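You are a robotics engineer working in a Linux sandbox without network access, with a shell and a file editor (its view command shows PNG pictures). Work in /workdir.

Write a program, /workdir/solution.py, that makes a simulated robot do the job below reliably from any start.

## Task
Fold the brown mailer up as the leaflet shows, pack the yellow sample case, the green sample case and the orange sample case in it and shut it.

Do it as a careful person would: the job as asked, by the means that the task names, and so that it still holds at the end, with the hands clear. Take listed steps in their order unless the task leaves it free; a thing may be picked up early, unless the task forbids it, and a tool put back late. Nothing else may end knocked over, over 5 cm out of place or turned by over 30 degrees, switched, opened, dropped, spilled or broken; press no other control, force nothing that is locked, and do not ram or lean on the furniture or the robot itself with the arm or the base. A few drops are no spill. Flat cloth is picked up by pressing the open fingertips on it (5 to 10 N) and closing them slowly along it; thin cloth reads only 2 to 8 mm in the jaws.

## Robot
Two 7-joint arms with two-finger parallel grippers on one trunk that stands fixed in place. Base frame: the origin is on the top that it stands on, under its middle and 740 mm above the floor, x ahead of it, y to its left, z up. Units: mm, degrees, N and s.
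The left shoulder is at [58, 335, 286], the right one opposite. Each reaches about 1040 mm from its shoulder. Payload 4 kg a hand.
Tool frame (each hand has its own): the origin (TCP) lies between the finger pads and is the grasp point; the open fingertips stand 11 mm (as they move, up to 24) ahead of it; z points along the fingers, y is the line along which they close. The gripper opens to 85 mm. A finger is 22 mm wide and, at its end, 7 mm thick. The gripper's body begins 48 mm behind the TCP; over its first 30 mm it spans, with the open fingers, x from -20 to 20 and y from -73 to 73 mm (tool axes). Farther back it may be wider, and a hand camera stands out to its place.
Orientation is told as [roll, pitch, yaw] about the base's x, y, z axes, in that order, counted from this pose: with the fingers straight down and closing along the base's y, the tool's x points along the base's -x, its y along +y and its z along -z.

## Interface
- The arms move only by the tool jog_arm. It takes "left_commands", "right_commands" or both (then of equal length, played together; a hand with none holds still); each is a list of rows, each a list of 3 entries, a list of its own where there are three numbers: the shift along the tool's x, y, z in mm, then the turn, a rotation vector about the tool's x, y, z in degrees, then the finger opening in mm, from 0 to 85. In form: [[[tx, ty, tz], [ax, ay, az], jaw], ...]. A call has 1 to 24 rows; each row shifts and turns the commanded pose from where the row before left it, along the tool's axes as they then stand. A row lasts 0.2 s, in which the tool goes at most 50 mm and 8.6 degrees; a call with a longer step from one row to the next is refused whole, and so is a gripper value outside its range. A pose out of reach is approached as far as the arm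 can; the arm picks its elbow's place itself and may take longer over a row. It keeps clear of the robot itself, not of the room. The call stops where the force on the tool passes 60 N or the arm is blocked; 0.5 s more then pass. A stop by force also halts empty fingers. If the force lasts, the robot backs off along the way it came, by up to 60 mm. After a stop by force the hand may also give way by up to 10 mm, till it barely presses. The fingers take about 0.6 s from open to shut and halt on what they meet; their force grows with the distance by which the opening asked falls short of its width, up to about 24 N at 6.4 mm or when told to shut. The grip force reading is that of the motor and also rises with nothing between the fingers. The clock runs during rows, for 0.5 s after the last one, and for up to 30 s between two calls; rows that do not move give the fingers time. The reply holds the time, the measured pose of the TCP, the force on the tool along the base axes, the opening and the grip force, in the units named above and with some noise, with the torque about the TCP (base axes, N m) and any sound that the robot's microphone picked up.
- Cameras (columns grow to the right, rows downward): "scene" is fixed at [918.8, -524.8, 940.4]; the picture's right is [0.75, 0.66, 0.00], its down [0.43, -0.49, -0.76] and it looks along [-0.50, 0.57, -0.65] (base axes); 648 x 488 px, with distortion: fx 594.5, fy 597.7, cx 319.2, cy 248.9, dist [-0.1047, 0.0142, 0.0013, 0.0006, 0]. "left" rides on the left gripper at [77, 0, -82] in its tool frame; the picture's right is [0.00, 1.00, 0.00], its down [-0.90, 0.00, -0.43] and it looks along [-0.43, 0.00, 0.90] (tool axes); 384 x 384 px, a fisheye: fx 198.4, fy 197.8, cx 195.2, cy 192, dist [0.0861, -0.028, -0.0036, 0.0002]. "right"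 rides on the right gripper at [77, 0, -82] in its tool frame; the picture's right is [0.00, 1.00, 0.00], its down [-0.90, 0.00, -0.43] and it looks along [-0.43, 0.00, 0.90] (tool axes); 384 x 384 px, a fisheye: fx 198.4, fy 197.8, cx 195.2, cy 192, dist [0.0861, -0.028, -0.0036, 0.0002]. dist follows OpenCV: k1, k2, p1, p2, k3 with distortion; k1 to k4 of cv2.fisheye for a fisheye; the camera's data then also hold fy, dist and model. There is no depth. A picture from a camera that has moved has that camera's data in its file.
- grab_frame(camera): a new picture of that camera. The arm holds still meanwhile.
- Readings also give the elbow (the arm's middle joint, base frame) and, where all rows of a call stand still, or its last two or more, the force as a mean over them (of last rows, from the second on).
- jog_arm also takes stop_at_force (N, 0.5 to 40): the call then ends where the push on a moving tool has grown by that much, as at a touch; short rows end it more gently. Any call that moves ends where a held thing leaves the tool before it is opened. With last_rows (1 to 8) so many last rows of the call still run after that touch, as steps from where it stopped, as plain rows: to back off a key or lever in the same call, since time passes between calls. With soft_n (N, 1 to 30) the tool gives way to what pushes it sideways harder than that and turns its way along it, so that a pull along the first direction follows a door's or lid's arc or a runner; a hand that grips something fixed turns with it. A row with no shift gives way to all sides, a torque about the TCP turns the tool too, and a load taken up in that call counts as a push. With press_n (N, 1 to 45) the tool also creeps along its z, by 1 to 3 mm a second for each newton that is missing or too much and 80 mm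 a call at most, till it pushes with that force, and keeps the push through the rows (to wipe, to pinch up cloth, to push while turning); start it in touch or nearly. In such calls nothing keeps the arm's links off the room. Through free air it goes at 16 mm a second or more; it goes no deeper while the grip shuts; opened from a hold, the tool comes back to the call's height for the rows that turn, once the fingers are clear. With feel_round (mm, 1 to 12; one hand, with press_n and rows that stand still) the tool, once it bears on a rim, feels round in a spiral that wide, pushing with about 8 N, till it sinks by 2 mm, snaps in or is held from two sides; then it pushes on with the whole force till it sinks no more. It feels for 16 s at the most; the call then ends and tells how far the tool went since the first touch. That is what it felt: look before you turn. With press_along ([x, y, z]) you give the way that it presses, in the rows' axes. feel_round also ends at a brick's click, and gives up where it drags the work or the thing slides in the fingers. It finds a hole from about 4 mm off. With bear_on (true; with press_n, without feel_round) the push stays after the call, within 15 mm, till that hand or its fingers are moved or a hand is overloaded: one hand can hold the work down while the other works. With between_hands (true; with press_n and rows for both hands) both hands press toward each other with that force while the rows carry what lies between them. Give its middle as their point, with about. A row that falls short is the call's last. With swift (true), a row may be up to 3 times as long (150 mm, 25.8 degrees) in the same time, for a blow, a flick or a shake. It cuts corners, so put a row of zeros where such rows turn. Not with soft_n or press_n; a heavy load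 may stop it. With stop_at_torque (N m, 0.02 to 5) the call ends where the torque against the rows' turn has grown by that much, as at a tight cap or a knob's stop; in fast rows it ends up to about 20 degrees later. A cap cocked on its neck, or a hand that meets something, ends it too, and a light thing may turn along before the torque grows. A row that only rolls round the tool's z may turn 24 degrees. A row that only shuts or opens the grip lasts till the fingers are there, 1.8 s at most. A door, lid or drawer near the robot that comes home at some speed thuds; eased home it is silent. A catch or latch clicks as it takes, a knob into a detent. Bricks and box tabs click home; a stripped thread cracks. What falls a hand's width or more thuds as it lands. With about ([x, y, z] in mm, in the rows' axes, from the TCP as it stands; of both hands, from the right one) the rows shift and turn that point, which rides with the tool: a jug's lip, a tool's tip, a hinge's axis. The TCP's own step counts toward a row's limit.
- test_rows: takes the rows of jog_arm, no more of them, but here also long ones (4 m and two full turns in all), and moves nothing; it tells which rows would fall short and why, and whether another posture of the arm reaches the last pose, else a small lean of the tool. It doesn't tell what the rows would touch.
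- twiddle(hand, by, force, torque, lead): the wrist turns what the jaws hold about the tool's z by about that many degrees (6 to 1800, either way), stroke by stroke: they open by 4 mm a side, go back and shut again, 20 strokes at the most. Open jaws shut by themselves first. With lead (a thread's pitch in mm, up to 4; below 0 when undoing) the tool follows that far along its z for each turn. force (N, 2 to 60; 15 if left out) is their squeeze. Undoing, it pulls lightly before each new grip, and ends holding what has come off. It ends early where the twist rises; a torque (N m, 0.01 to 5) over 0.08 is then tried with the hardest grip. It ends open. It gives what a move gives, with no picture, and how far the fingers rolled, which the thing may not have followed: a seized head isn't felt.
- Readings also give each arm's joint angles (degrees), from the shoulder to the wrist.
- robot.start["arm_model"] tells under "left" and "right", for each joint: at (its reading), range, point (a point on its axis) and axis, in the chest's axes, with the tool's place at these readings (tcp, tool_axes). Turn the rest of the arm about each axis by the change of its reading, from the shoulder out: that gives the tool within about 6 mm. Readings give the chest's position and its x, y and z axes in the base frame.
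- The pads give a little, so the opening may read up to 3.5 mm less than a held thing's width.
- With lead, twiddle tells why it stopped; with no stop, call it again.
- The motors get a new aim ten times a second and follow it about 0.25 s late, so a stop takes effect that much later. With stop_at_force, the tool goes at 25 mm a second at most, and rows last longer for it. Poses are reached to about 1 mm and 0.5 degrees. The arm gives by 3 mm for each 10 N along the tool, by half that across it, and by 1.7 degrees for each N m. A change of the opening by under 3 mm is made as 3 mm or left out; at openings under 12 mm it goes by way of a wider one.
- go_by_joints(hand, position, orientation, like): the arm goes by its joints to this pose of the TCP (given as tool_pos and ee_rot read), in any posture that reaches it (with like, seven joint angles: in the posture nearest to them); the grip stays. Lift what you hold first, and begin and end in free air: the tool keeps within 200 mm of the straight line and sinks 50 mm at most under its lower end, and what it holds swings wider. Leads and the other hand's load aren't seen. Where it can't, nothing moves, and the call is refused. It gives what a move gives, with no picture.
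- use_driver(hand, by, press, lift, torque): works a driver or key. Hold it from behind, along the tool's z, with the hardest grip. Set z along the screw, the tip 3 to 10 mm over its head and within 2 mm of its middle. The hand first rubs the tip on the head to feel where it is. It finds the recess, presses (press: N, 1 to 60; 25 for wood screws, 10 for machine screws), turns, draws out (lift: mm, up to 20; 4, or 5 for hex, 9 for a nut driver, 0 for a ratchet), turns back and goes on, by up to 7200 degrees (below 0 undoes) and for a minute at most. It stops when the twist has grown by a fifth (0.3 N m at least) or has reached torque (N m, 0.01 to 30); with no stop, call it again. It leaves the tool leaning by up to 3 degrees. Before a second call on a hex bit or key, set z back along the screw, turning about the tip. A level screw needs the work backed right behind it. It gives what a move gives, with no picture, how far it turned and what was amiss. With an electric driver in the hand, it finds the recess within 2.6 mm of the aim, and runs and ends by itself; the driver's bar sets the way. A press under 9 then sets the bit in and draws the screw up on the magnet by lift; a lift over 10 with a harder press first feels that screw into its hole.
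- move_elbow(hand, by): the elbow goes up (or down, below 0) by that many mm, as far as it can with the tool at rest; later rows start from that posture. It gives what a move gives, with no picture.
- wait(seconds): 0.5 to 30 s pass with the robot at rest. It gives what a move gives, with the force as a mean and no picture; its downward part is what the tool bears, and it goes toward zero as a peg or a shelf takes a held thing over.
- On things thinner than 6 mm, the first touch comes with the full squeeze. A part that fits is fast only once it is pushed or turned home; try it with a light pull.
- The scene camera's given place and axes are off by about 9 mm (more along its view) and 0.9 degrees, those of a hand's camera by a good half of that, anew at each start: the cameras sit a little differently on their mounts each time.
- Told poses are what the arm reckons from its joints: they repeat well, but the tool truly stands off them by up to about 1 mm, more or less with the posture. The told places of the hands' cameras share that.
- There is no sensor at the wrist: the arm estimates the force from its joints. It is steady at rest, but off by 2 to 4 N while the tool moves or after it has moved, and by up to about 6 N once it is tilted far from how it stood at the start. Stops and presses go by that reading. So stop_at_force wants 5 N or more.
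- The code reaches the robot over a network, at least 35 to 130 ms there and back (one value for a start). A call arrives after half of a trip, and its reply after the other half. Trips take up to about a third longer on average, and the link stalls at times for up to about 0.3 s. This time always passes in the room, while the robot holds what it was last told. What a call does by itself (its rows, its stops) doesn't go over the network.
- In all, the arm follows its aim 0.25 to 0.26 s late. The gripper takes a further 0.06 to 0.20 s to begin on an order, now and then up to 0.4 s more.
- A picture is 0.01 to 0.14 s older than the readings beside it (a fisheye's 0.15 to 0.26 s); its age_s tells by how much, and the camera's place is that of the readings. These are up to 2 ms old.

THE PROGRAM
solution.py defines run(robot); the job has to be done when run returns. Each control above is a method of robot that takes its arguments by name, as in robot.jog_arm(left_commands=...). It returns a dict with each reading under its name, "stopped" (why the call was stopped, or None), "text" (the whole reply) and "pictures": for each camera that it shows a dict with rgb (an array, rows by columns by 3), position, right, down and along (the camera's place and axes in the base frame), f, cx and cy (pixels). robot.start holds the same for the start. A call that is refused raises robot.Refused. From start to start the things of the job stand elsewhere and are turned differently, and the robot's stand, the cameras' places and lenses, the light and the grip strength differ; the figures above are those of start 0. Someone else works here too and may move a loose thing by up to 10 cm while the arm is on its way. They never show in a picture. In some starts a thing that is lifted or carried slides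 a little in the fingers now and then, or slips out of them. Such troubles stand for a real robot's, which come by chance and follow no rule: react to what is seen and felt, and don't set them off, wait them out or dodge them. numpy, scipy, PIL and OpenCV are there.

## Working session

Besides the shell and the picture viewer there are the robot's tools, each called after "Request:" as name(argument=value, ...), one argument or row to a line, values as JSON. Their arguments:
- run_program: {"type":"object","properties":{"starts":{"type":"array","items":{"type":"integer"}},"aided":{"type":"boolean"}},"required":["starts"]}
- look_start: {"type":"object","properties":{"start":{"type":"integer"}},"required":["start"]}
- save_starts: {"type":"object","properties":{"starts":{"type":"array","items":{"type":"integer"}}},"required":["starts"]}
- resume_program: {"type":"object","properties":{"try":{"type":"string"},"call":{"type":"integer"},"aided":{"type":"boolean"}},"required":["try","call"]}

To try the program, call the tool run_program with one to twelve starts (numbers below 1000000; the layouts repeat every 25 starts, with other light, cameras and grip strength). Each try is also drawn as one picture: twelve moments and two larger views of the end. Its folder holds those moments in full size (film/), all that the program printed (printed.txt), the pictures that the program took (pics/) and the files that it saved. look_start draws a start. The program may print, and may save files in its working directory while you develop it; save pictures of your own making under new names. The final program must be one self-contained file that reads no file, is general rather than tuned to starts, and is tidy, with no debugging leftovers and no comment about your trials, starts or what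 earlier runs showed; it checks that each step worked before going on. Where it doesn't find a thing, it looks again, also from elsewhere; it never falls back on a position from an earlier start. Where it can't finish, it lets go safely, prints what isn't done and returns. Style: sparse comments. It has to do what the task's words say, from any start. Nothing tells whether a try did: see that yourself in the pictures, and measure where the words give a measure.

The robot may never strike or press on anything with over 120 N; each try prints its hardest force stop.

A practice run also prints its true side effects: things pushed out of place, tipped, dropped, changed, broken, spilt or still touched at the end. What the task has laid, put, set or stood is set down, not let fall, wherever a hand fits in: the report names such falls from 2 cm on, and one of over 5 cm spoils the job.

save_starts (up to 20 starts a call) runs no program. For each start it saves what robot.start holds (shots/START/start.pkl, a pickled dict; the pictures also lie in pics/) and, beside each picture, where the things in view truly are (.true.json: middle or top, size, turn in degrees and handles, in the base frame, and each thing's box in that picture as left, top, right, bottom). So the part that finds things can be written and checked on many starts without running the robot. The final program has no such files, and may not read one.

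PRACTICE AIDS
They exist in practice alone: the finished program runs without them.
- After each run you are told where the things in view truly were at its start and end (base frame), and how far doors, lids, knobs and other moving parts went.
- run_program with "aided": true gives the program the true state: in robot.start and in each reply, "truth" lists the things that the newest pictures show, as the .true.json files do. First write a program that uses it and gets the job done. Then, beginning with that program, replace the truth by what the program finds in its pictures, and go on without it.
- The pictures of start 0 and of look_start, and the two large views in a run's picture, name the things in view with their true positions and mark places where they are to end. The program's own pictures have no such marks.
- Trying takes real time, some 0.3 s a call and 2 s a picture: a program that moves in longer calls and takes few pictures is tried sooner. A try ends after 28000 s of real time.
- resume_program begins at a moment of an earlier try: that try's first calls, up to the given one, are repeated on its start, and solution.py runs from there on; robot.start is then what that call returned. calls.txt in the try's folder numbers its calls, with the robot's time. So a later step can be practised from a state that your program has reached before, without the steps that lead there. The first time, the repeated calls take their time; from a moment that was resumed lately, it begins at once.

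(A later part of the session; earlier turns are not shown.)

```bash
cd /workdir; cat src/4_job.py
```

```text
# ---------------------------------------------------------------- the job

def pair(name, angle):
    return {(name, s): angle for s in HANDS}


def side_angles(s):
    return {("outer", s): 90, ("top", s): 82, ("inner", s): 97}


def is_locked(angles):
    return angles.get(("outer", RIGHT), 0) > 45


def case_pose(hand, frame, grasp, z=0, slack=16):
    """The hand over a case that lies in this frame; it leans toward a quarter of the case."""
    quarter, lean, yaw = grasp
    jaw = min(85, (76 if quarter % 180 else 46) + slack)
    pose = in_base(frame + [0, 0, quarter], at(3 - 0.3 * lean, 0, z + 4 + 11 * sind(lean), yaw, (lean, 0), jaw))
    outward = atand(*wrist(hand, pose)[1::-1])
    pose[3] = hand * 180 + outward + wrap(pose[3] - 180 - outward)
    return pose


def fits_mailer(grasp):
    return grasp[0] % 180 == 0 and grasp[1] <= 30 and grasp[2] == 180


GRASPS = sorted(((quarter, lean, yaw) for quarter in (0, 180, 90, 270) for lean in range(10, 46, 5) for yaw in (180, 0)),
                key=lambda g: g[1] + 25 * (not fits_mailer(g)) + 5 * (g[0] % 180 > 0) + 20 * (g[2] == 0))


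class Job:
    def __init__(self, robot):
        self.robot, self.arms = robot, Arms(robot)
        self.mounts = {hand: np.zeros(6) for hand in HANDS}
        self.mailer = Body(mailer_panels(), 3, [1, 2])
        self.cases = {}
        self.holder = self.work = self.bare = self.clutter = None

    # ------------------------------------------------------------ looking

    def view(self, hand):
        name = HANDS[hand]
        picture = self.robot.grab_frame(camera=name)["pictures"][name]
        return View(picture, self.mounts[hand], self.arms.aim[hand], self.arms.aim[-hand])

    def views_from(self, ways):
        self.arms.move(ways, dwell=2)
        return [self.view(hand) for hand in ways]

    def look_round(self, attempt=0):
        self.arms.frame = BASE
        views = []
        for x, y, yaw in ((320, 170, 180), (190, 200, 270)):
            views += self.views_from({hand: [at(x, 85 + hand * (y + 60 * attempt), 260, hand * yaw, (0, 0), 0)]
                                      for hand in HANDS})
        return views

    def look_down(self, f, z):
        """Both hands look at the flat blank, from farther ahead where that is too near a shoulder."""
        frame = self.arms.frame = self.mailer.frame
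        ways = {}
        for hand in HANDS:
            poses = [at(f + 15 * k, hand * 120, z + 5 * k, hand * 180, (10, 0), 0) for k in range(12)]
            pose = next((pose for pose in poses if in_reach(hand, in_base(frame, pose))), poses[-1])
            ways[hand] = [at(z=max(pose[2], self.arms.now(hand)[2])), pose]
        return self.views_from(ways)

    def inspect(self, expected=None, limits=None, hands=HANDS):
        """Finds the mailer and its loose panels again; tells whether the named creases are within limits."""
        arms, mailer = self.arms, self.mailer
        angles = {**mailer.angles, **(expected or {})}
        hinges = [] if is_locked(angles) else ["front", "back"]
        if angles.get("back", 0) > 45:
            hinges += ["lid", "flap"] if "flap" in angles else ["lid"]
        hinges += [name for name in limits or {} if name not in hinges]
        start = mailer.frame
        for attempt in range(3):
            arms.frame = start
            views = self.views_from({hand: [at(40, hand * 200, 200, lean=(5, hand * 20)),
                                            at(-50 + 30 * attempt, hand * 200, 230 + 20 * attempt,
                                               hand * 180, (0, hand * 20), 0)]
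                                     for hand in hands if hand != self.holder})
            mailer.frame, mailer.angles = start, dict(angles)
            overlay(mailer, views, hinges)
            if fit(mailer, views, hinges) > 0.6:
                arms.frame = mailer.frame
                return all(low <= mailer.angles[name] <= high for name, (low, high) in (limits or {}).items())
        mailer.frame, mailer.angles = start, angles
        raise Failed("the mailer does not look as it should")

    def look_in(self, hand):
        """Where the cases lie in the mailer, as f and r."""
        box = self.arms.frame = self.mailer.frame
        view, = self.views_from({hand: [at(z=110), at(0, 0, 130, hand * 180, (12, 0), 0)]})
        found = {colour: find_band(colour, view, box, 20) for colour in CASES}
        return {colour: spot for colour, spot in found.items() if spot is not None}

    def search_case(self, colour, views=None):
        for attempt in range(3):
            views = views or self.look_round(attempt)
            frame = find_case(colour, views, Grid(-100, 480, -460, 600, 4))
            if frame is not None:
                self.cases[colour] = frame
                return
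            views = None
        raise Failed(f"the {colour} case is not to be seen")

    def sees_blank(self, views):
        if not find_blank(self.mailer, views):
            return False
        ahead = abs(self.mailer.frame[2]) < 60
        if not ahead and fit(self.mailer, views) > 0.33:
            raise Failed("the blank's front does not face a table edge that the arms can work at")
        return ahead

    def survey(self):
        arms, mailer = self.arms, self.mailer
        # Where the blank faces another way, a wall may stand ahead: look before the arms reach out.
        for x, z in ((290, 330), (250, 380)):
            if self.sees_blank(self.views_from({hand: [at(x, 110 + hand * 170, z, jaw=0)] for hand in HANDS})):
                break
        arms.move({hand: [at(430, 90 + hand * 240, 330)] for hand in HANDS})
        for hand in HANDS:
            arms.swing(hand, at(400, 90 + hand * 220, 330, hand * 180, (0, 0), 0))
        for attempt in range(3):
            views = self.look_round(attempt)
            if not self.sees_blank(views):
                continue
            if fit(mailer, views + self.look_down(40, 150), mounts=list(self.mounts.values())) < 0.65:
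                continue
            edge, score = find_table_edge(views, mailer.frame, range(-30, 31), range(40, 330, 3), range(-400, 400, 8))
            if score > 0.2:
                break
        else:
            raise Failed("the blank or the table's edge is not to be seen")
        self.work = np.array([*place(edge, [-72, place(inverse(edge), [330, 90])[1]]), edge[2]])
        for colour in CASES:
            self.search_case(colour, views)
        self.map_table(views, edge)
        return True

    def map_table(self, views, front):
        """Marks the cells of the table that are bare, and those on which other things stand."""
        sides = [find_table_edge(views, self.work, [front[2] + 90 * s], range(150, 620, 3), s * np.arange(-60, 150, 3))
                 for s in HANDS]
        enough = max(0.2, 0.6 * max(score for _, score in sides))
        table = TABLE.mosaic(views, lambda tint: np.ones(tint.shape[:2]), 0) > 0.5
        for edge in [front] + [edge for edge, score in sides if score > enough]:
            table &= place(inverse(edge), TABLE.xy)[..., 0] < -5
        known = self.mailer.cover(TABLE.project, TABLE.shape)
        for frame in self.cases.values():
            known |= self.footprint(frame)
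        odd = TABLE.mosaic(views, lambda tint: np.hypot(tint[..., 0], tint[..., 1]) > 0.16, 0) > 0.3
        odd &= table & (cv2.dilate(known, np.ones((9, 9), np.uint8)) == 0)
        self.clutter = cv2.morphologyEx(odd.astype(np.uint8), cv2.MORPH_OPEN, np.ones((2, 2), np.uint8)) > 0
        self.bare = table & ~self.clutter

    # ------------------------------------------------------------ cases

    @staticmethod
    def footprint(frame, margin=0):
        return (np.abs(place(inverse(frame), TABLE.xy)) - margin < [40, 25]).all(-1).astype(np.uint8)

    def heights(self, colour):
        """How high all but this case stands on each cell, with some room around it."""
        heights = self.clutter * 42.0 * (self.footprint(self.cases[colour], 20) == 0)
        for other, frame in self.cases.items():
            if other != colour:
                heights[self.footprint(frame) > 0] = 22
        for x, y, radius, top in ((58, 335, 46, 400), (58, -335, 46, 400), (0, 0, 25, 900), (0, 0, 58, 110)):
            heights = np.maximum(heights, top * (np.linalg.norm(TABLE.xy - [x, y], axis=-1) < radius))
        heights[TABLE.xy[..., 0] < -75] = 900
        points = self.mailer.points()
        points = points[points[:, 2] > 12]
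        col, row = np.round(TABLE.project(points)).astype(int).T
        np.maximum.at(heights, (row.clip(0, TABLE.shape[0] - 1), col.clip(0, TABLE.shape[1] - 1)), points[:, 2] + 8)
        return cv2.dilate(heights, cv2.getStructuringElement(cv2.MORPH_ELLIPSE, (5, 5)))

    @staticmethod
    def has_room(heights, pose):
        points = np.vstack(gripper_parts(pose))
        return (points[:, 2] > TABLE.read(heights, points)).all()

    def can_work(self, heights, hand, pose):
        twist = pose[3] - hand * 180 - atand(*wrist(hand, pose)[1::-1])
        return (abs(twist) < 150 and in_reach(hand, pose) and in_reach(hand, raised(pose, 270))
                and self.has_room(heights, pose))

    def can_grasp(self, heights, hand, frame, grasp):
        return self.can_work(heights, hand, case_pose(hand, frame, grasp))

    def approach(self, hand, pose):
        """Brings the hand high over this pose, and the other out of its way; False if it can't go on down."""
        arms = self.arms
        arms.frame = BASE
        arms.go(-hand, at(z=280), at(380, 90 - hand * 240, 280))
        arms.go(hand, at(z=max(280, arms.now(hand)[2])))
        try:
            arms.swing(hand, raised(pose, 270))
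        except self.robot.Refused:
            return False
        return arms.can_go(hand, raised(pose, 100), pose)

    def look_at(self, colour, hand, pose):
        """Finds the case from above this pose; tells whether it lies where it was thought to."""
        x, y, turn = before = self.cases[colour]
        seen = find_case(colour, self.views_from({hand: [raised(pose, 100)]}), Grid(x - 170, x + 170, y - 170, y + 170, 2))
        if seen is None:
            self.lose(hand, colour)
            return False
        self.cases[colour] = np.array([*seen[:2], turn + wrap(2 * (seen[2] - turn)) / 2])
        return np.abs(self.cases[colour] - before).max() < 12

    def pick(self, colour):
        """Lifts the case a little; gives the hand and the grasp."""
        barred = []
        for _ in range(10):
            frame, heights = self.cases[colour], self.heights(colour)
            if self.in_mailer(frame):
                raise Failed(f"the {colour} case fell into the mailer")
            hand = LEFT if frame[1] > self.work[1] - 20 else RIGHT
            grasp = next((g for g in GRASPS if g not in barred and self.can_grasp(heights, hand, frame, g)), None)
            if grasp is None:
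                self.draw_out(colour, hand)
                barred = []
            elif not self.approach(hand, case_pose(hand, frame, grasp)):
                barred.append(grasp)
            elif self.look_at(colour, hand, case_pose(hand, frame, grasp)):
                if self.close_on(hand, self.cases[colour], grasp):
                    return hand, grasp
                self.lose(hand, colour)
        raise Failed(f"the {colour} case could not be picked up")

    def draw_out(self, colour, hand):
        """Draws a case that can't be grasped toward the open table, with a fingertip on its top."""
        arms, start, heights = self.arms, self.cases[colour], self.heights(colour)
        shifts = [np.array([*rot2(-hand * way) @ [70, 0], 0]) for way in (20, 0, 45, -20, 70)]
        shifts = [shift for shift in shifts if (self.bare & (heights == 0))[self.footprint(start + shift) > 0].all()]
        towards = sorted(range(-70, 91, 10), key=lambda toward: abs(toward - 20))
        for off, shift, lean, toward in product((-8, 6), shifts, range(10, 46, 5), towards):
            first, last = (in_base([*spot[:2], -hand * toward], raised(pressing(off, 0, hand * 180, (lean, 0), 0, 3), 14))
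                           for spot in (start, start + shift))
            if self.can_work(heights, hand, first) and self.can_work(heights, hand, last) and self.approach(hand, first):
                if self.look_at(colour, hand, first):
                    arms.go(hand, raised(first, 12))
                    arms.go(hand, first, step=3, dwell=1)
                    arms.go(hand, last, step=7, dwell=1)
                    arms.go(hand, raised(last, 20), step=10)
                    self.cases[colour] = start + shift
                    self.look_at(colour, hand, last)
                return
        raise Failed(f"there is no room to take the {colour} case")

    def close_on(self, hand, frame, grasp):
        arms = self.arms
        arms.go(hand, case_pose(hand, frame, grasp, 24))
        if not arms.go(hand, case_pose(hand, frame, grasp), step=5, touch=12):
            return False
        arms.go(hand, case_pose(hand, frame, grasp, 0, -10), dwell=3)
        return self.holds(hand, grasp) and self.carry(hand, grasp, case_pose(hand, frame, grasp, 40, -10))

    def holds(self, hand, grasp):
        return abs(self.arms.gap(hand) - (76 if grasp[0] % 180 else 46)) < 5

    def lose(self, hand, colour):
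        self.arms.go(hand, at(jaw=max(self.arms.now(hand)[6], 58)), dwell=2)
        self.arms.go(hand, at(z=280))
        self.straighten(hand)
        self.search_case(colour)

    def straighten(self, *hands):
        """Parks the hands in the plain posture; over many moves an elbow wanders toward its stops."""
        arms = self.arms
        arms.frame = self.work
        for hand in hands:
            arms.go(hand, at(z=280, jaw=0))
            arms.swing(hand, at(20, hand * 220, 280, hand * 180, (0, 0), 0))
        arms.frame = self.mailer.frame

    def in_mailer(self, frame):
        return self.mailer.angles.get("front", 0) > 45 and (np.abs(place(inverse(self.mailer.frame), frame[:2])) < [54, 92]).all()

    def route(self, heights, hand, goal, rises=(0,)):
        """A way to this pose that keeps in reach and over all else, if need be by bowing round the shoulder."""
        here = self.arms.aim[hand]
        outward = atand(*((here + goal)[:2] / 2 - SHOULDERS[hand][:2])[::-1])
        for rise, bow in product(rises, (0, 50, 100)):
            way = [here + (goal - here) * t + np.r_[rot2(outward) @ [bow * sind(180 * t), 0], rise, 0, 0, 0, 0]
                   for t in np.linspace(0, 1, 10)]
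            if all(in_reach(hand, pose) and self.has_room(heights, pose) for pose in way[1:]):
                return way + [goal]
        return None

    def carry(self, hand, grasp, *way):
        self.arms.go(hand, *way, step=25, turn=6)
        return self.holds(hand, grasp)

    def set_down(self, hand, frame, grasp, floor=0):
        arms = self.arms
        arms.go(hand, case_pose(hand, frame, grasp, floor - 0.5, -10), step=5, touch=12)
< truncated lines 304-412 >
...(f, np.clip(r - slot * 37, -40, 40), 90), at(z=35))
            arms.go(hand, at(z=10), step=5, touch=10)
            arms.go(hand, at(r=slot * 23), step=5, dwell=1)
            arms.go(hand, at(r=slot * 18))
        return False

    def close_up(self):
        """Draws the outer cases inward by their tops, so that the lid's wings pass outside them."""
        arms = self.arms
        spots = self.look_in(LEFT)
        for _ in range(3):
            if len(spots) < len(CASES) or max(abs(r) for _, r in spots.values()) < 52:
                break
            pose = partial(pressing, np.mean([f for f, _ in spots.values()]) - 8, 0, 180, (16, 0))
            arms.go(LEFT, raised(pose(85, 0), 80), raised(pose(85, 0), 27))
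            arms.go(LEFT, *[raised(pose(jaw, 3), 17) for jaw in np.linspace(85, 57, 8)], step=3, dwell=1)
            spots = self.look_in(LEFT)
        arms.go(LEFT, at(30, 200, 180))
        self.inspect()
        return len(spots) == len(CASES) and all(f < 9 and abs(r) < 58 for f, r in spots.values())

    # ------------------------------------------------------------ folding

    def press(self, hand, *pose):
        pose = pressing(*pose)
        self.arms.go(hand, at(pose[0], pose[1], 50, pose[3], pose[4:6], pose[6]), raised(pose, 12))
        self.arms.go(hand, pose, step=4, dwell=2)

    def find_flat(self):
        for attempt in range(3):
            views = self.look_down(-30, 150 + 50 * attempt)
            overlay(self.mailer, views, [])
            if fit(self.mailer, views) > 0.6:
                self.arms.frame = self.mailer.frame
                return
        raise Failed("the blank is not to be seen")

    def drag_to_edge(self):
        arms = self.arms
        for _ in range(8):
            self.find_flat()
            start = self.mailer.frame
            error = self.work - start
            way = np.linalg.norm(error[:2])
            if way < 4 and abs(error[2]) < 1.5:
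                return True
            end = start + error * min(1.12 + 4 / (way + 1.7 * abs(error[2])), 130 / (way + 1.7 * abs(error[2])))
            for f, lean in ((0, 10), (30, 10), (30, 20), (50, 25), (70, 25), (80, 35)):
                poses = {hand: pressing(f, hand * 120, hand * 180, (lean, 0), 0, 6) for hand in HANDS}
                if all(in_reach(hand, in_base(start, pose)) for hand, pose in poses.items()):
                    break
            arms.move({hand: [raised(pose, 60), raised(pose, 14)] for hand, pose in poses.items()})
            arms.move({hand: [pose] for hand, pose in poses.items()}, step=5, dwell=2)
            arms.frame = end
            arms.move({hand: [pose] for hand, pose in poses.items()}, step=7, dwell=1)
            arms.move({hand: [raised(pose, 25)] for hand, pose in poses.items()})
            self.mailer.frame = start + (end - start) / 1.12
        raise Failed("the blank does not slide to the table's edge")

    def is_off(self, f, r, turn):
        return (np.abs(self.work - self.mailer.frame) > [f, r, turn]).any()

    def loosen_back(self):
        """Swings the floor up about the back crease, which then keeps the lid off the table."""
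        arms = self.arms
        if self.is_off(12, 40, 5):
            self.drag_to_edge()
        arms.go(LEFT, at(160, 130, 80))
        self.press(RIGHT, -88, 0, -90, (-15, 0), 0, 8)
        arms.go(LEFT, at(165, 35, 30, 180, (45, 0), 0), at(150, 35, -28), under_floor(-3))
        arms.go(LEFT, *arc(under_floor, -3, 30), *arc(under_floor, 30, 82), step=15, dwell=20)
        arms.go(LEFT, *arc(under_floor, 82, 30), step=15)
        arms.go(LEFT, at(135), at(z=180, lean=(25, 0)), at(20, 35, 180, lean=(15, 0)))
        arms.go(RIGHT, at(z=30), at(-90, -150, 200, lean=(0, 0)))
        arms.go(LEFT, *arc(lambda a: at(-54 + 150 * cosd(a), 35, 8 + 150 * sind(a)), 62, 0), step=10)
        arms.go(LEFT, at(z=60))
        return self.inspect({"back": 38}, {"back": (22, 55)})

    def fold_front(self):
        arms = self.arms
        if self.is_off(15, 40, 6):
            self.drag_to_edge()
        arms.move({LEFT: [at(160, 130, 60)], RIGHT: [at(-20, -30, 160, -90, (0, 0))]})
        self.press(RIGHT, -12, 0, -90, (-20, 0), 0, 8)
        arms.go(LEFT, at(165, 35, 30, 180, (45, 0), 0), at(150, 35, -28), under_front(-6))
        arms.go(LEFT, *arc(under_front, -6, 60), *arc(under_front, 60, 148), step=10, dwell=22)
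        arms.go(LEFT, *arc(under_front, 148, 70), at(130, 35, 70), step=10)
        arms.move({LEFT: [at(z=120)], RIGHT: [at(z=160)]})
        return self.inspect({"front": 85}, {"front": (65, 110)})

    def fold_back(self):
        arms, start = self.arms, self.mailer.angles["back"] - 5
        arms.go(RIGHT, at(80, -180, 120, -270, (0, -28), 70))
        self.press(RIGHT, 0, -180, -270, (0, -28), 70, 5)
        first = behind_wing(start)
        arms.go(LEFT, at(60, 0, 200, 90, (0, 0)), at(-150, -112, 200), at(first[0] - 8, -112, 170, lean=(-10, 0)),
                at(z=first[2]))
        arms.go(LEFT, *arc(behind_wing, start, 110, 5), *arc(behind_wing, 110, 140, 5), step=15)
        arms.go(LEFT, behind_back(138, 110), behind_back(138, 75), behind_back(140, 50), step=10)
        arms.go(LEFT, *arc(behind_back, 140, 165, 4), dwell=22)
        arms.go(LEFT, *arc(behind_back, 165, 135, 5), behind_back(130, 120), step=10)
        arms.go(LEFT, *arc(behind_wing, 125, 75, 5), step=15)
        arms.go(LEFT, at(z=270), at(20, 150, 270, 180, (0, 0)))
        arms.go(RIGHT, at(z=100))
        return self.inspect({"back": 92, "front": 66, **pair("back ear", -33)}, {"back": (72, 110), "front": (50, 110)})

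    def hold(self, hand, r=35):
        """Pinches the front wall, which squares the mailer to the hand, and slides it back to its place."""
        arms = self.arms
        if self.holder == hand:
            return
        if self.holder:
            self.let_go()
        for _ in range(3):
            pose = on_front(hand, r, 90 if is_locked(self.mailer.angles) else 76, 44)
            arms.go(hand, at(60, hand * 150, 170), pose + [17, 0, 70, 0, 0, 0, 0], pose)
            arms.go(hand, at(jaw=0), dwell=3)
            arms.go(hand, on_front(hand, r, 90, 0), turn=4, dwell=1)
            self.holder = hand
            if 1.5 < arms.gap(hand) < 7:
                break
            self.let_go()
        else:
            raise Failed("the front wall could not be held")
        self.mailer.angles["front"] = 90
        if self.is_off(10, 10, 3):
            arms.frame = self.mailer.frame = self.work
            arms.go(hand, on_front(hand, r, 90, 0), step=10, turn=2, dwell=1)
            self.inspect()

    def let_go(self, expected=None, limits=None):
        hand, self.holder = self.holder, None
        if not is_locked(self.mailer.angles):
            self.arms.go(hand, on_front(hand, 35, 84, 0))
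        self.arms.go(hand, at(jaw=36), dwell=2)
        self.arms.go(hand, at(75, z=130))
        return self.inspect(expected, limits)

    def fold_ears(self, s):
        arms = self.arms
        self.hold(-s)
        pose = on_back_ear(s, 0) - [32, 0, 0, 0, 0, 0, 0]
        arms.go(s, at(-20, s * 190, 130, pose[3], (20, s * 30), 0), at(pose[0], s * 190, 110),
                at(r=s * 140, z=70, lean=pose[4:6]), pose)
        for ear, start in ((on_back_ear, 0), (on_front_ear, -20)):
            path = partial(ear, s)
            if start:
                arms.go(s, raised(path(start), 50), path(start))
            arms.go(s, *arc(path, start, 60), *arc(path, 60, 165), step=10, dwell=22)
            arms.go(s, *arc(path, 165, 70), at(25 if start else -25, s * 135, 45), at(z=90), step=15)
        return self.inspect({("back ear", s): 92, ("front ear", s): 92, "back": 78},
                            {("back ear", s): (50, 140), ("front ear", s): (50, 140)})

    def square_back(self, s):
        """The inner wall only passes the back wall while that stands upright."""
        def push(a):
            f, z = under(54, 159, a, 10, 28, 7)
            return at(-f, s * 110, z, s * 270, (-10, 0), 0)

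        arms, pose = self.arms, push(55)
        self.hold(-s)
        arms.go(s, at(-20, s * 220, 170, s * 270, (0, 0), 0), at(pose[0], s * 200, 170, lean=(-10, 0)), at(z=pose[2]), pose)
        arms.go(s, *arc(push, 55, 90, 5), step=15, dwell=10)
        arms.go(s, *arc(push, 90, 65, 5), at(r=s * 220), step=15)
        return self.inspect({"back": 88}, {"back": (80, 98)})

    def fold_side(self, s):
        arms = self.arms
        self.hold(-s)
        pose = under_side(s, 25)
        arms.move({s: [at(0, s * 265, 110, s * 180, (10, s * 45), 0)], -s: [tilting(s, 12)]}, turn=4)
        arms.go(s, pose + [0, s * 35, -4, 0, 0, 0, 0], pose, step=20)
        arms.go(-s, tilting(s, 0), turn=3)
        # The wall brushes past the lid's wing here, which takes a slow hand.
        arms.go(s, *arc(partial(under_side, s), 25, 60), *arc(partial(under_side, s), 60, 85, 2), step=15)
        arms.heard = ""
        arms.go(s, *arc(partial(over_side, s), 5, 90), *arc(partial(over_side, s), 90, 160), step=10)
        for _ in range(3):
            arms.go(s, at(0, s * 89, 9, jaw=20), at(0, s * 94.5, 9, jaw=0), step=3, dwell=5)
            arms.go(s, at(jaw=26), at(z=85))
            arms.go(s, at(0, s * 94, 76, lean=(10, 0), jaw=0), dwell=2)
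            arms.go(s, at(z=61), step=3, dwell=2)
            arms.go(s, at(z=110))
            if "click" in arms.heard:
                return self.inspect({**side_angles(s), "back": 89}, {("outer", s): (75, 105)})
            arms.go(s, at(0, s * 85, 90, jaw=50), at(z=30))
        arms.go(s, at(z=110))
        return self.inspect(side_angles(s), {name: (75, 105) for name in side_angles(s)})

    def fold_wing(self, s):
        arms, path = self.arms, partial(on_wing, s)
        self.hold(-s, 0)
        pose = path(0) - [16, 0, 0, 0, 0, 0, 0]
        arms.go(s, at(0, s * 190, 150, s * 270, (16, s * 35), 0), at(pose[0], s * 175, 120, lean=pose[4:6]), pose)
        arms.go(s, *arc(path, 0, 60), *arc(path, 60, 165), step=10, dwell=22)
        arms.go(s, *arc(path, 165, 75), at(0, s * 150, 115), step=15)
        return self.inspect({("wing", s): 91}, {("wing", s): (83, 115)})

    def fold_flap(self):
        self.hold(RIGHT, 0)
        arms, start = self.arms, self.mailer.angles.get("flap", 0)
        pose = on_flap(start, 44)
        arms.go(LEFT, at(-10, 190, 200, 180, (0, 30)), pose + [0, 70, 19, 0, 0, 0, 0], pose)
        arms.go(LEFT, at(jaw=0), dwell=3)
        arms.go(LEFT, *arc(on_flap, start, 96), dwell=3)
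        arms.go(LEFT, *arc(on_flap, 96, 58), at(jaw=26), dwell=2)
        pose = on_flap(58, 26)
        arms.go(LEFT, at(*(pose[:3] - 70 * axes(pose)[:, 2])), at(0, 200, 220, 180, (0, 30)))
        return self.let_go({"flap": 50}, {"flap": (35, 90)})

    def tuck(self):
        """The right hand backs the mailer while the left leads the flap in."""
        arms, angles = self.arms, self.mailer.angles
        if angles["lid"] > 66:
            return True
        if angles["lid"] > 25:
            way = arc(partial(on_lid, 48), 60, 164) + arc(on_lid, 50, 78, 2)
        else:
            way = arc(on_lid, -2, 64, 3) + arc(on_lid, 64, 78, 2)
        arms.swing(RIGHT, at(-110, -130, 200, 0, (-10, 0), 0))
        arms.go(RIGHT, at(-100, 0, 130, 0, (-30, 0), 60), at(-90, z=52))
        arms.go(RIGHT, at(-65), step=5)
        arms.go(LEFT, at(20, 150, 250, 270, (0, 10), 39), raised(way[0], 40))
        arms.go(LEFT, *way, step=8, turn=4)
        arms.go(LEFT, *arc(on_lid, 78, 90, 2), step=8, turn=4, touch=12, dwell=3)
        arms.go(LEFT, at(z=230), at(30, 200))
        arms.go(RIGHT, at(-100), at(z=130), at(-110, -130, 200, lean=(-10, 0)))
        self.straighten(RIGHT)
        return self.inspect({"lid": 80, "flap": 98}, {"lid": (66, 96)})

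    def press_shut(self):
        arms = self.arms
        arms.go(LEFT, at(32, 0, 150, 180, (5, 0), 0), at(z=100))
        arms.go(LEFT, at(z=62), step=4, touch=12, dwell=8)
        down = arms.measured(LEFT)[2] < 69
        arms.go(LEFT, at(z=150))
        return self.inspect({"lid": 80}, {"lid": (84, 96)}) and down

    # ------------------------------------------------------------ all of it

    def withdraw(self):
        """Sets down what a hand holds, opens it and draws it back."""
        arms, self.holder = self.arms, None
        arms.frame = BASE
        for hand in HANDS:
            with suppress(Failed, self.robot.Refused):
                if arms.gap(hand) > 40 and arms.gap(hand) > arms.aim[hand][6] + 6:
                    arms.go(hand, at(z=6), step=5, touch=8)
                arms.go(hand, at(jaw=min(85, arms.gap(hand) + 14)), dwell=2)
                pose = arms.now(hand)
                if pose[2] < 260:
                    back = pose[:3] - 40 * axes(pose)[:, 2]
                    arms.go(hand, at(*back), at(z=max(back[2], 150), lean=pose[4:6] * 0.7), at(z=280, lean=(0, 0)))

    def attempt(self, step):
        """Gives None once the step has worked, else what went wrong last."""
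        trouble = None
        for _ in range(3):
            try:
                if self.bare is not None:
                    self.straighten(*(hand for hand in HANDS if hand != self.holder))
                if trouble and (self.mailer.angles or not self.is_off(12, 40, 5)):
                    self.inspect()
                if step():
                    return None
                trouble = "it did not come out right"
            except Exception as error:
                trouble = str(error)
            self.withdraw()
            if self.bare is None:
                break
        return trouble

    def steps(self):
        yield "look the table over", self.survey
        yield "move cases out of the way", self.clear_table
        yield "slide the blank to the table's edge", self.drag_to_edge
        yield "loosen the back crease", self.loosen_back
        yield "fold the front wall", self.fold_front
        yield "fold the back wall", self.fold_back
        for s in (LEFT, RIGHT):
            yield f"fold the {HANDS[s]} ears", partial(self.fold_ears, s)
        yield "square the back wall", partial(self.square_back, RIGHT)
        for s in (RIGHT, LEFT):
            yield f"lock the {HANDS[s]} side wall", partial(self.fold_side, s)
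        for colour in CASES:
            yield f"pack the {colour} case", partial(self.pack, colour)
        yield "close the cases up", self.close_up
        for s in (RIGHT, LEFT):
            yield f"fold the {HANDS[s]} wing", partial(self.fold_wing, s)
        yield "bend the flap", self.fold_flap
        yield "tuck the flap in", self.tuck
        yield "press the lid shut", self.press_shut


def run(robot):
    job = Job(robot)
    steps = list(job.steps())
    for index, (name, step) in enumerate(steps):
        trouble = job.attempt(step)
        if trouble:
            print(f"Could not {name}: {trouble}. Not done:", "; ".join(name for name, _ in steps[index:]))
            return
    print("The mailer is folded, packed and shut.")
```

```bash
cd /workdir; sed -n 300,415p src/4_job.py
```

```text
    def set_down(self, hand, frame, grasp, floor=0):
        arms = self.arms
        arms.go(hand, case_pose(hand, frame, grasp, floor - 0.5, -10), step=5, touch=12)
        if not self.holds(hand, grasp):
            return False
        arms.go(hand, at(jaw=case_pose(hand, frame, grasp, 0, 5)[6]), dwell=2)
        arms.go(hand, raised(arms.now(hand), 30), step=10)
        return True

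    def set_aside(self, colour, hand, grasp, zone, for_packing):
        """Puts the held case on the nearest free spot outside the zone."""
        arms, start, heights = self.arms, self.cases[colour], self.heights(colour)
        room = cv2.distanceTransform((self.bare & (heights == 0) & (zone == 0)).astype(np.uint8), cv2.DIST_L2, 5)
        distance = np.linalg.norm(TABLE.xy - start[:2], axis=-1)
        free = (room * TABLE.cell > 35) & (distance < 300) & (hand * (TABLE.xy[..., 1] - self.work[1]) > 0)
        free[1::2] = free[:, 1::2] = False
        spots = TABLE.xy[free][np.argsort((distance - 0.5 * TABLE.xy[..., 0])[free])]
        again = [(quarter, lean, 180) for quarter in (0, 180) for lean in (10, 15)] if for_packing else [grasp]
        for spot, turn in product(spots, sorted(range(-90, 91, 15), key=abs)):
            frame = np.array([*spot, start[2] + turn])
            over = case_pose(hand, frame, grasp, 40, -10)
            way = (TABLE.read(room, place(frame, rectangle(-38, 38, -23, 23))).min() * TABLE.cell > 14
                   and self.can_grasp(heights, hand, frame, grasp)
                   and any(self.can_grasp(heights, hand, frame, other) for other in again)
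                   and self.route(heights, hand, over))
            if way and arms.can_go(hand, *way, raised(over, -40)):
                if self.carry(hand, grasp, *way) and self.set_down(hand, frame, grasp):
                    self.cases[colour] = frame
                    arms.go(hand, at(z=280))
                else:
                    self.lose(hand, colour)
                return
        self.set_down(hand, start, grasp)
        raise Failed(f"there is no free spot for the {colour} case")

    def work_zone(self):
        """Where the blank passes on its way to the table's edge, and where the hands will work."""
        start = self.mailer.frame
        f, r = np.moveaxis(place(inverse(self.work), TABLE.xy), -1, 0)
        zone = (np.hypot(f + 54, np.maximum(np.abs(r) - 142, 0)) < 70).astype(np.uint8)
        for t in np.linspace(0, 1, 12):
            self.mailer.frame = start + (self.work - start) * t
            zone |= self.mailer.cover(TABLE.project, TABLE.shape)
        self.mailer.frame = start
        return cv2.dilate(zone, np.ones((5, 5), np.uint8))

    def clear_table(self):
        zone = self.work_zone()
        for _ in range(7):
            colour = next((c for c, frame in self.cases.items() if (self.footprint(frame) & zone).any()), None)
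            if colour is None:
                return True
            hand, grasp = self.pick(colour)
            self.set_aside(colour, hand, grasp, zone, False)
            self.straighten(hand)
        raise Failed("a case stays in the way")

    def pack(self, colour):
        """Lays the case in the middle; the first two are then pushed to the sides."""
        if self.holder:
            self.let_go()
        slot = (LEFT, RIGHT, 0)[list(CASES).index(colour)]
        for _ in range(6):
            if self.in_mailer(self.cases[colour]):
                hand = slot or LEFT
            else:
                hand, grasp = self.pick(colour)
                if not fits_mailer(grasp):
                    zone = cv2.dilate(self.mailer.cover(TABLE.project, TABLE.shape), np.ones((21, 21), np.uint8))
                    self.set_aside(colour, hand, grasp, zone, True)
                    continue
                self.lay_in(colour, hand, grasp, slot)
            done = self.stow(colour, hand, slot)
            self.arms.go(hand, at(z=110), at(30, hand * 200, 180))
            self.straighten(hand)
            if done:
                return True
            self.search_case(colour)
        return False

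    def lay_in(self, colour, hand, grasp, slot):
        arms, box = self.arms, self.mailer.frame
        self.inspect(hands=[-hand])
        if (np.abs(self.mailer.frame - box) < [7, 7, 3]).all():
            self.mailer.frame = box
        arms.frame, box, heights = BASE, self.mailer.frame, self.heights(colour)
        goal = np.array([*place(box, [-6, 16 * slot]), box[2] - grasp[0]])
        over = case_pose(hand, goal, grasp, 80, -10)
        beside = in_base(box, in_base(inverse(box), over) + [10, hand * 210, 0, 0, 0, 0, 0])
        way = self.route(heights, hand, beside, (0, 40, 80, 120, 160))
        if not way:
            raise Failed(f"there is no way to the mailer for the {colour} case")
        if self.carry(hand, grasp, *way, over):
            # The case may have slid along the fingers.
            band = find_band(colour, *self.views_from({hand: [over]}), goal, 97)
            if band is not None:
                goal[:2] = place(goal, [-np.clip(band[0], -20, 20), 0])
            if self.carry(hand, grasp, case_pose(hand, goal, grasp, 80, -10), case_pose(hand, goal, grasp, 40, -10)):
                self.set_down(hand, goal, grasp, 3)

    def stow(self, colour, hand, slot):
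        """Pushes the case to its side of the mailer; False if it is not in there."""
        arms = self.arms
        for _ in range(3):
            spot = self.look_in(hand).get(colour)
            if spot is None:
                return False
            f, r = spot
            self.cases[colour] = np.array([*place(arms.frame, spot), arms.frame[2]])
            if r * slot > 52 or not slot:
                return True
            arms.go(hand, at(f, np.clip(r - slot * 37, -40, 40), 90), at(z=35))
            arms.go(hand, at(z=10), step=5, touch=10)
            arms.go(hand, at(r=slot * 23), step=5, dwell=1)
            arms.go(hand, at(r=slot * 18))
```

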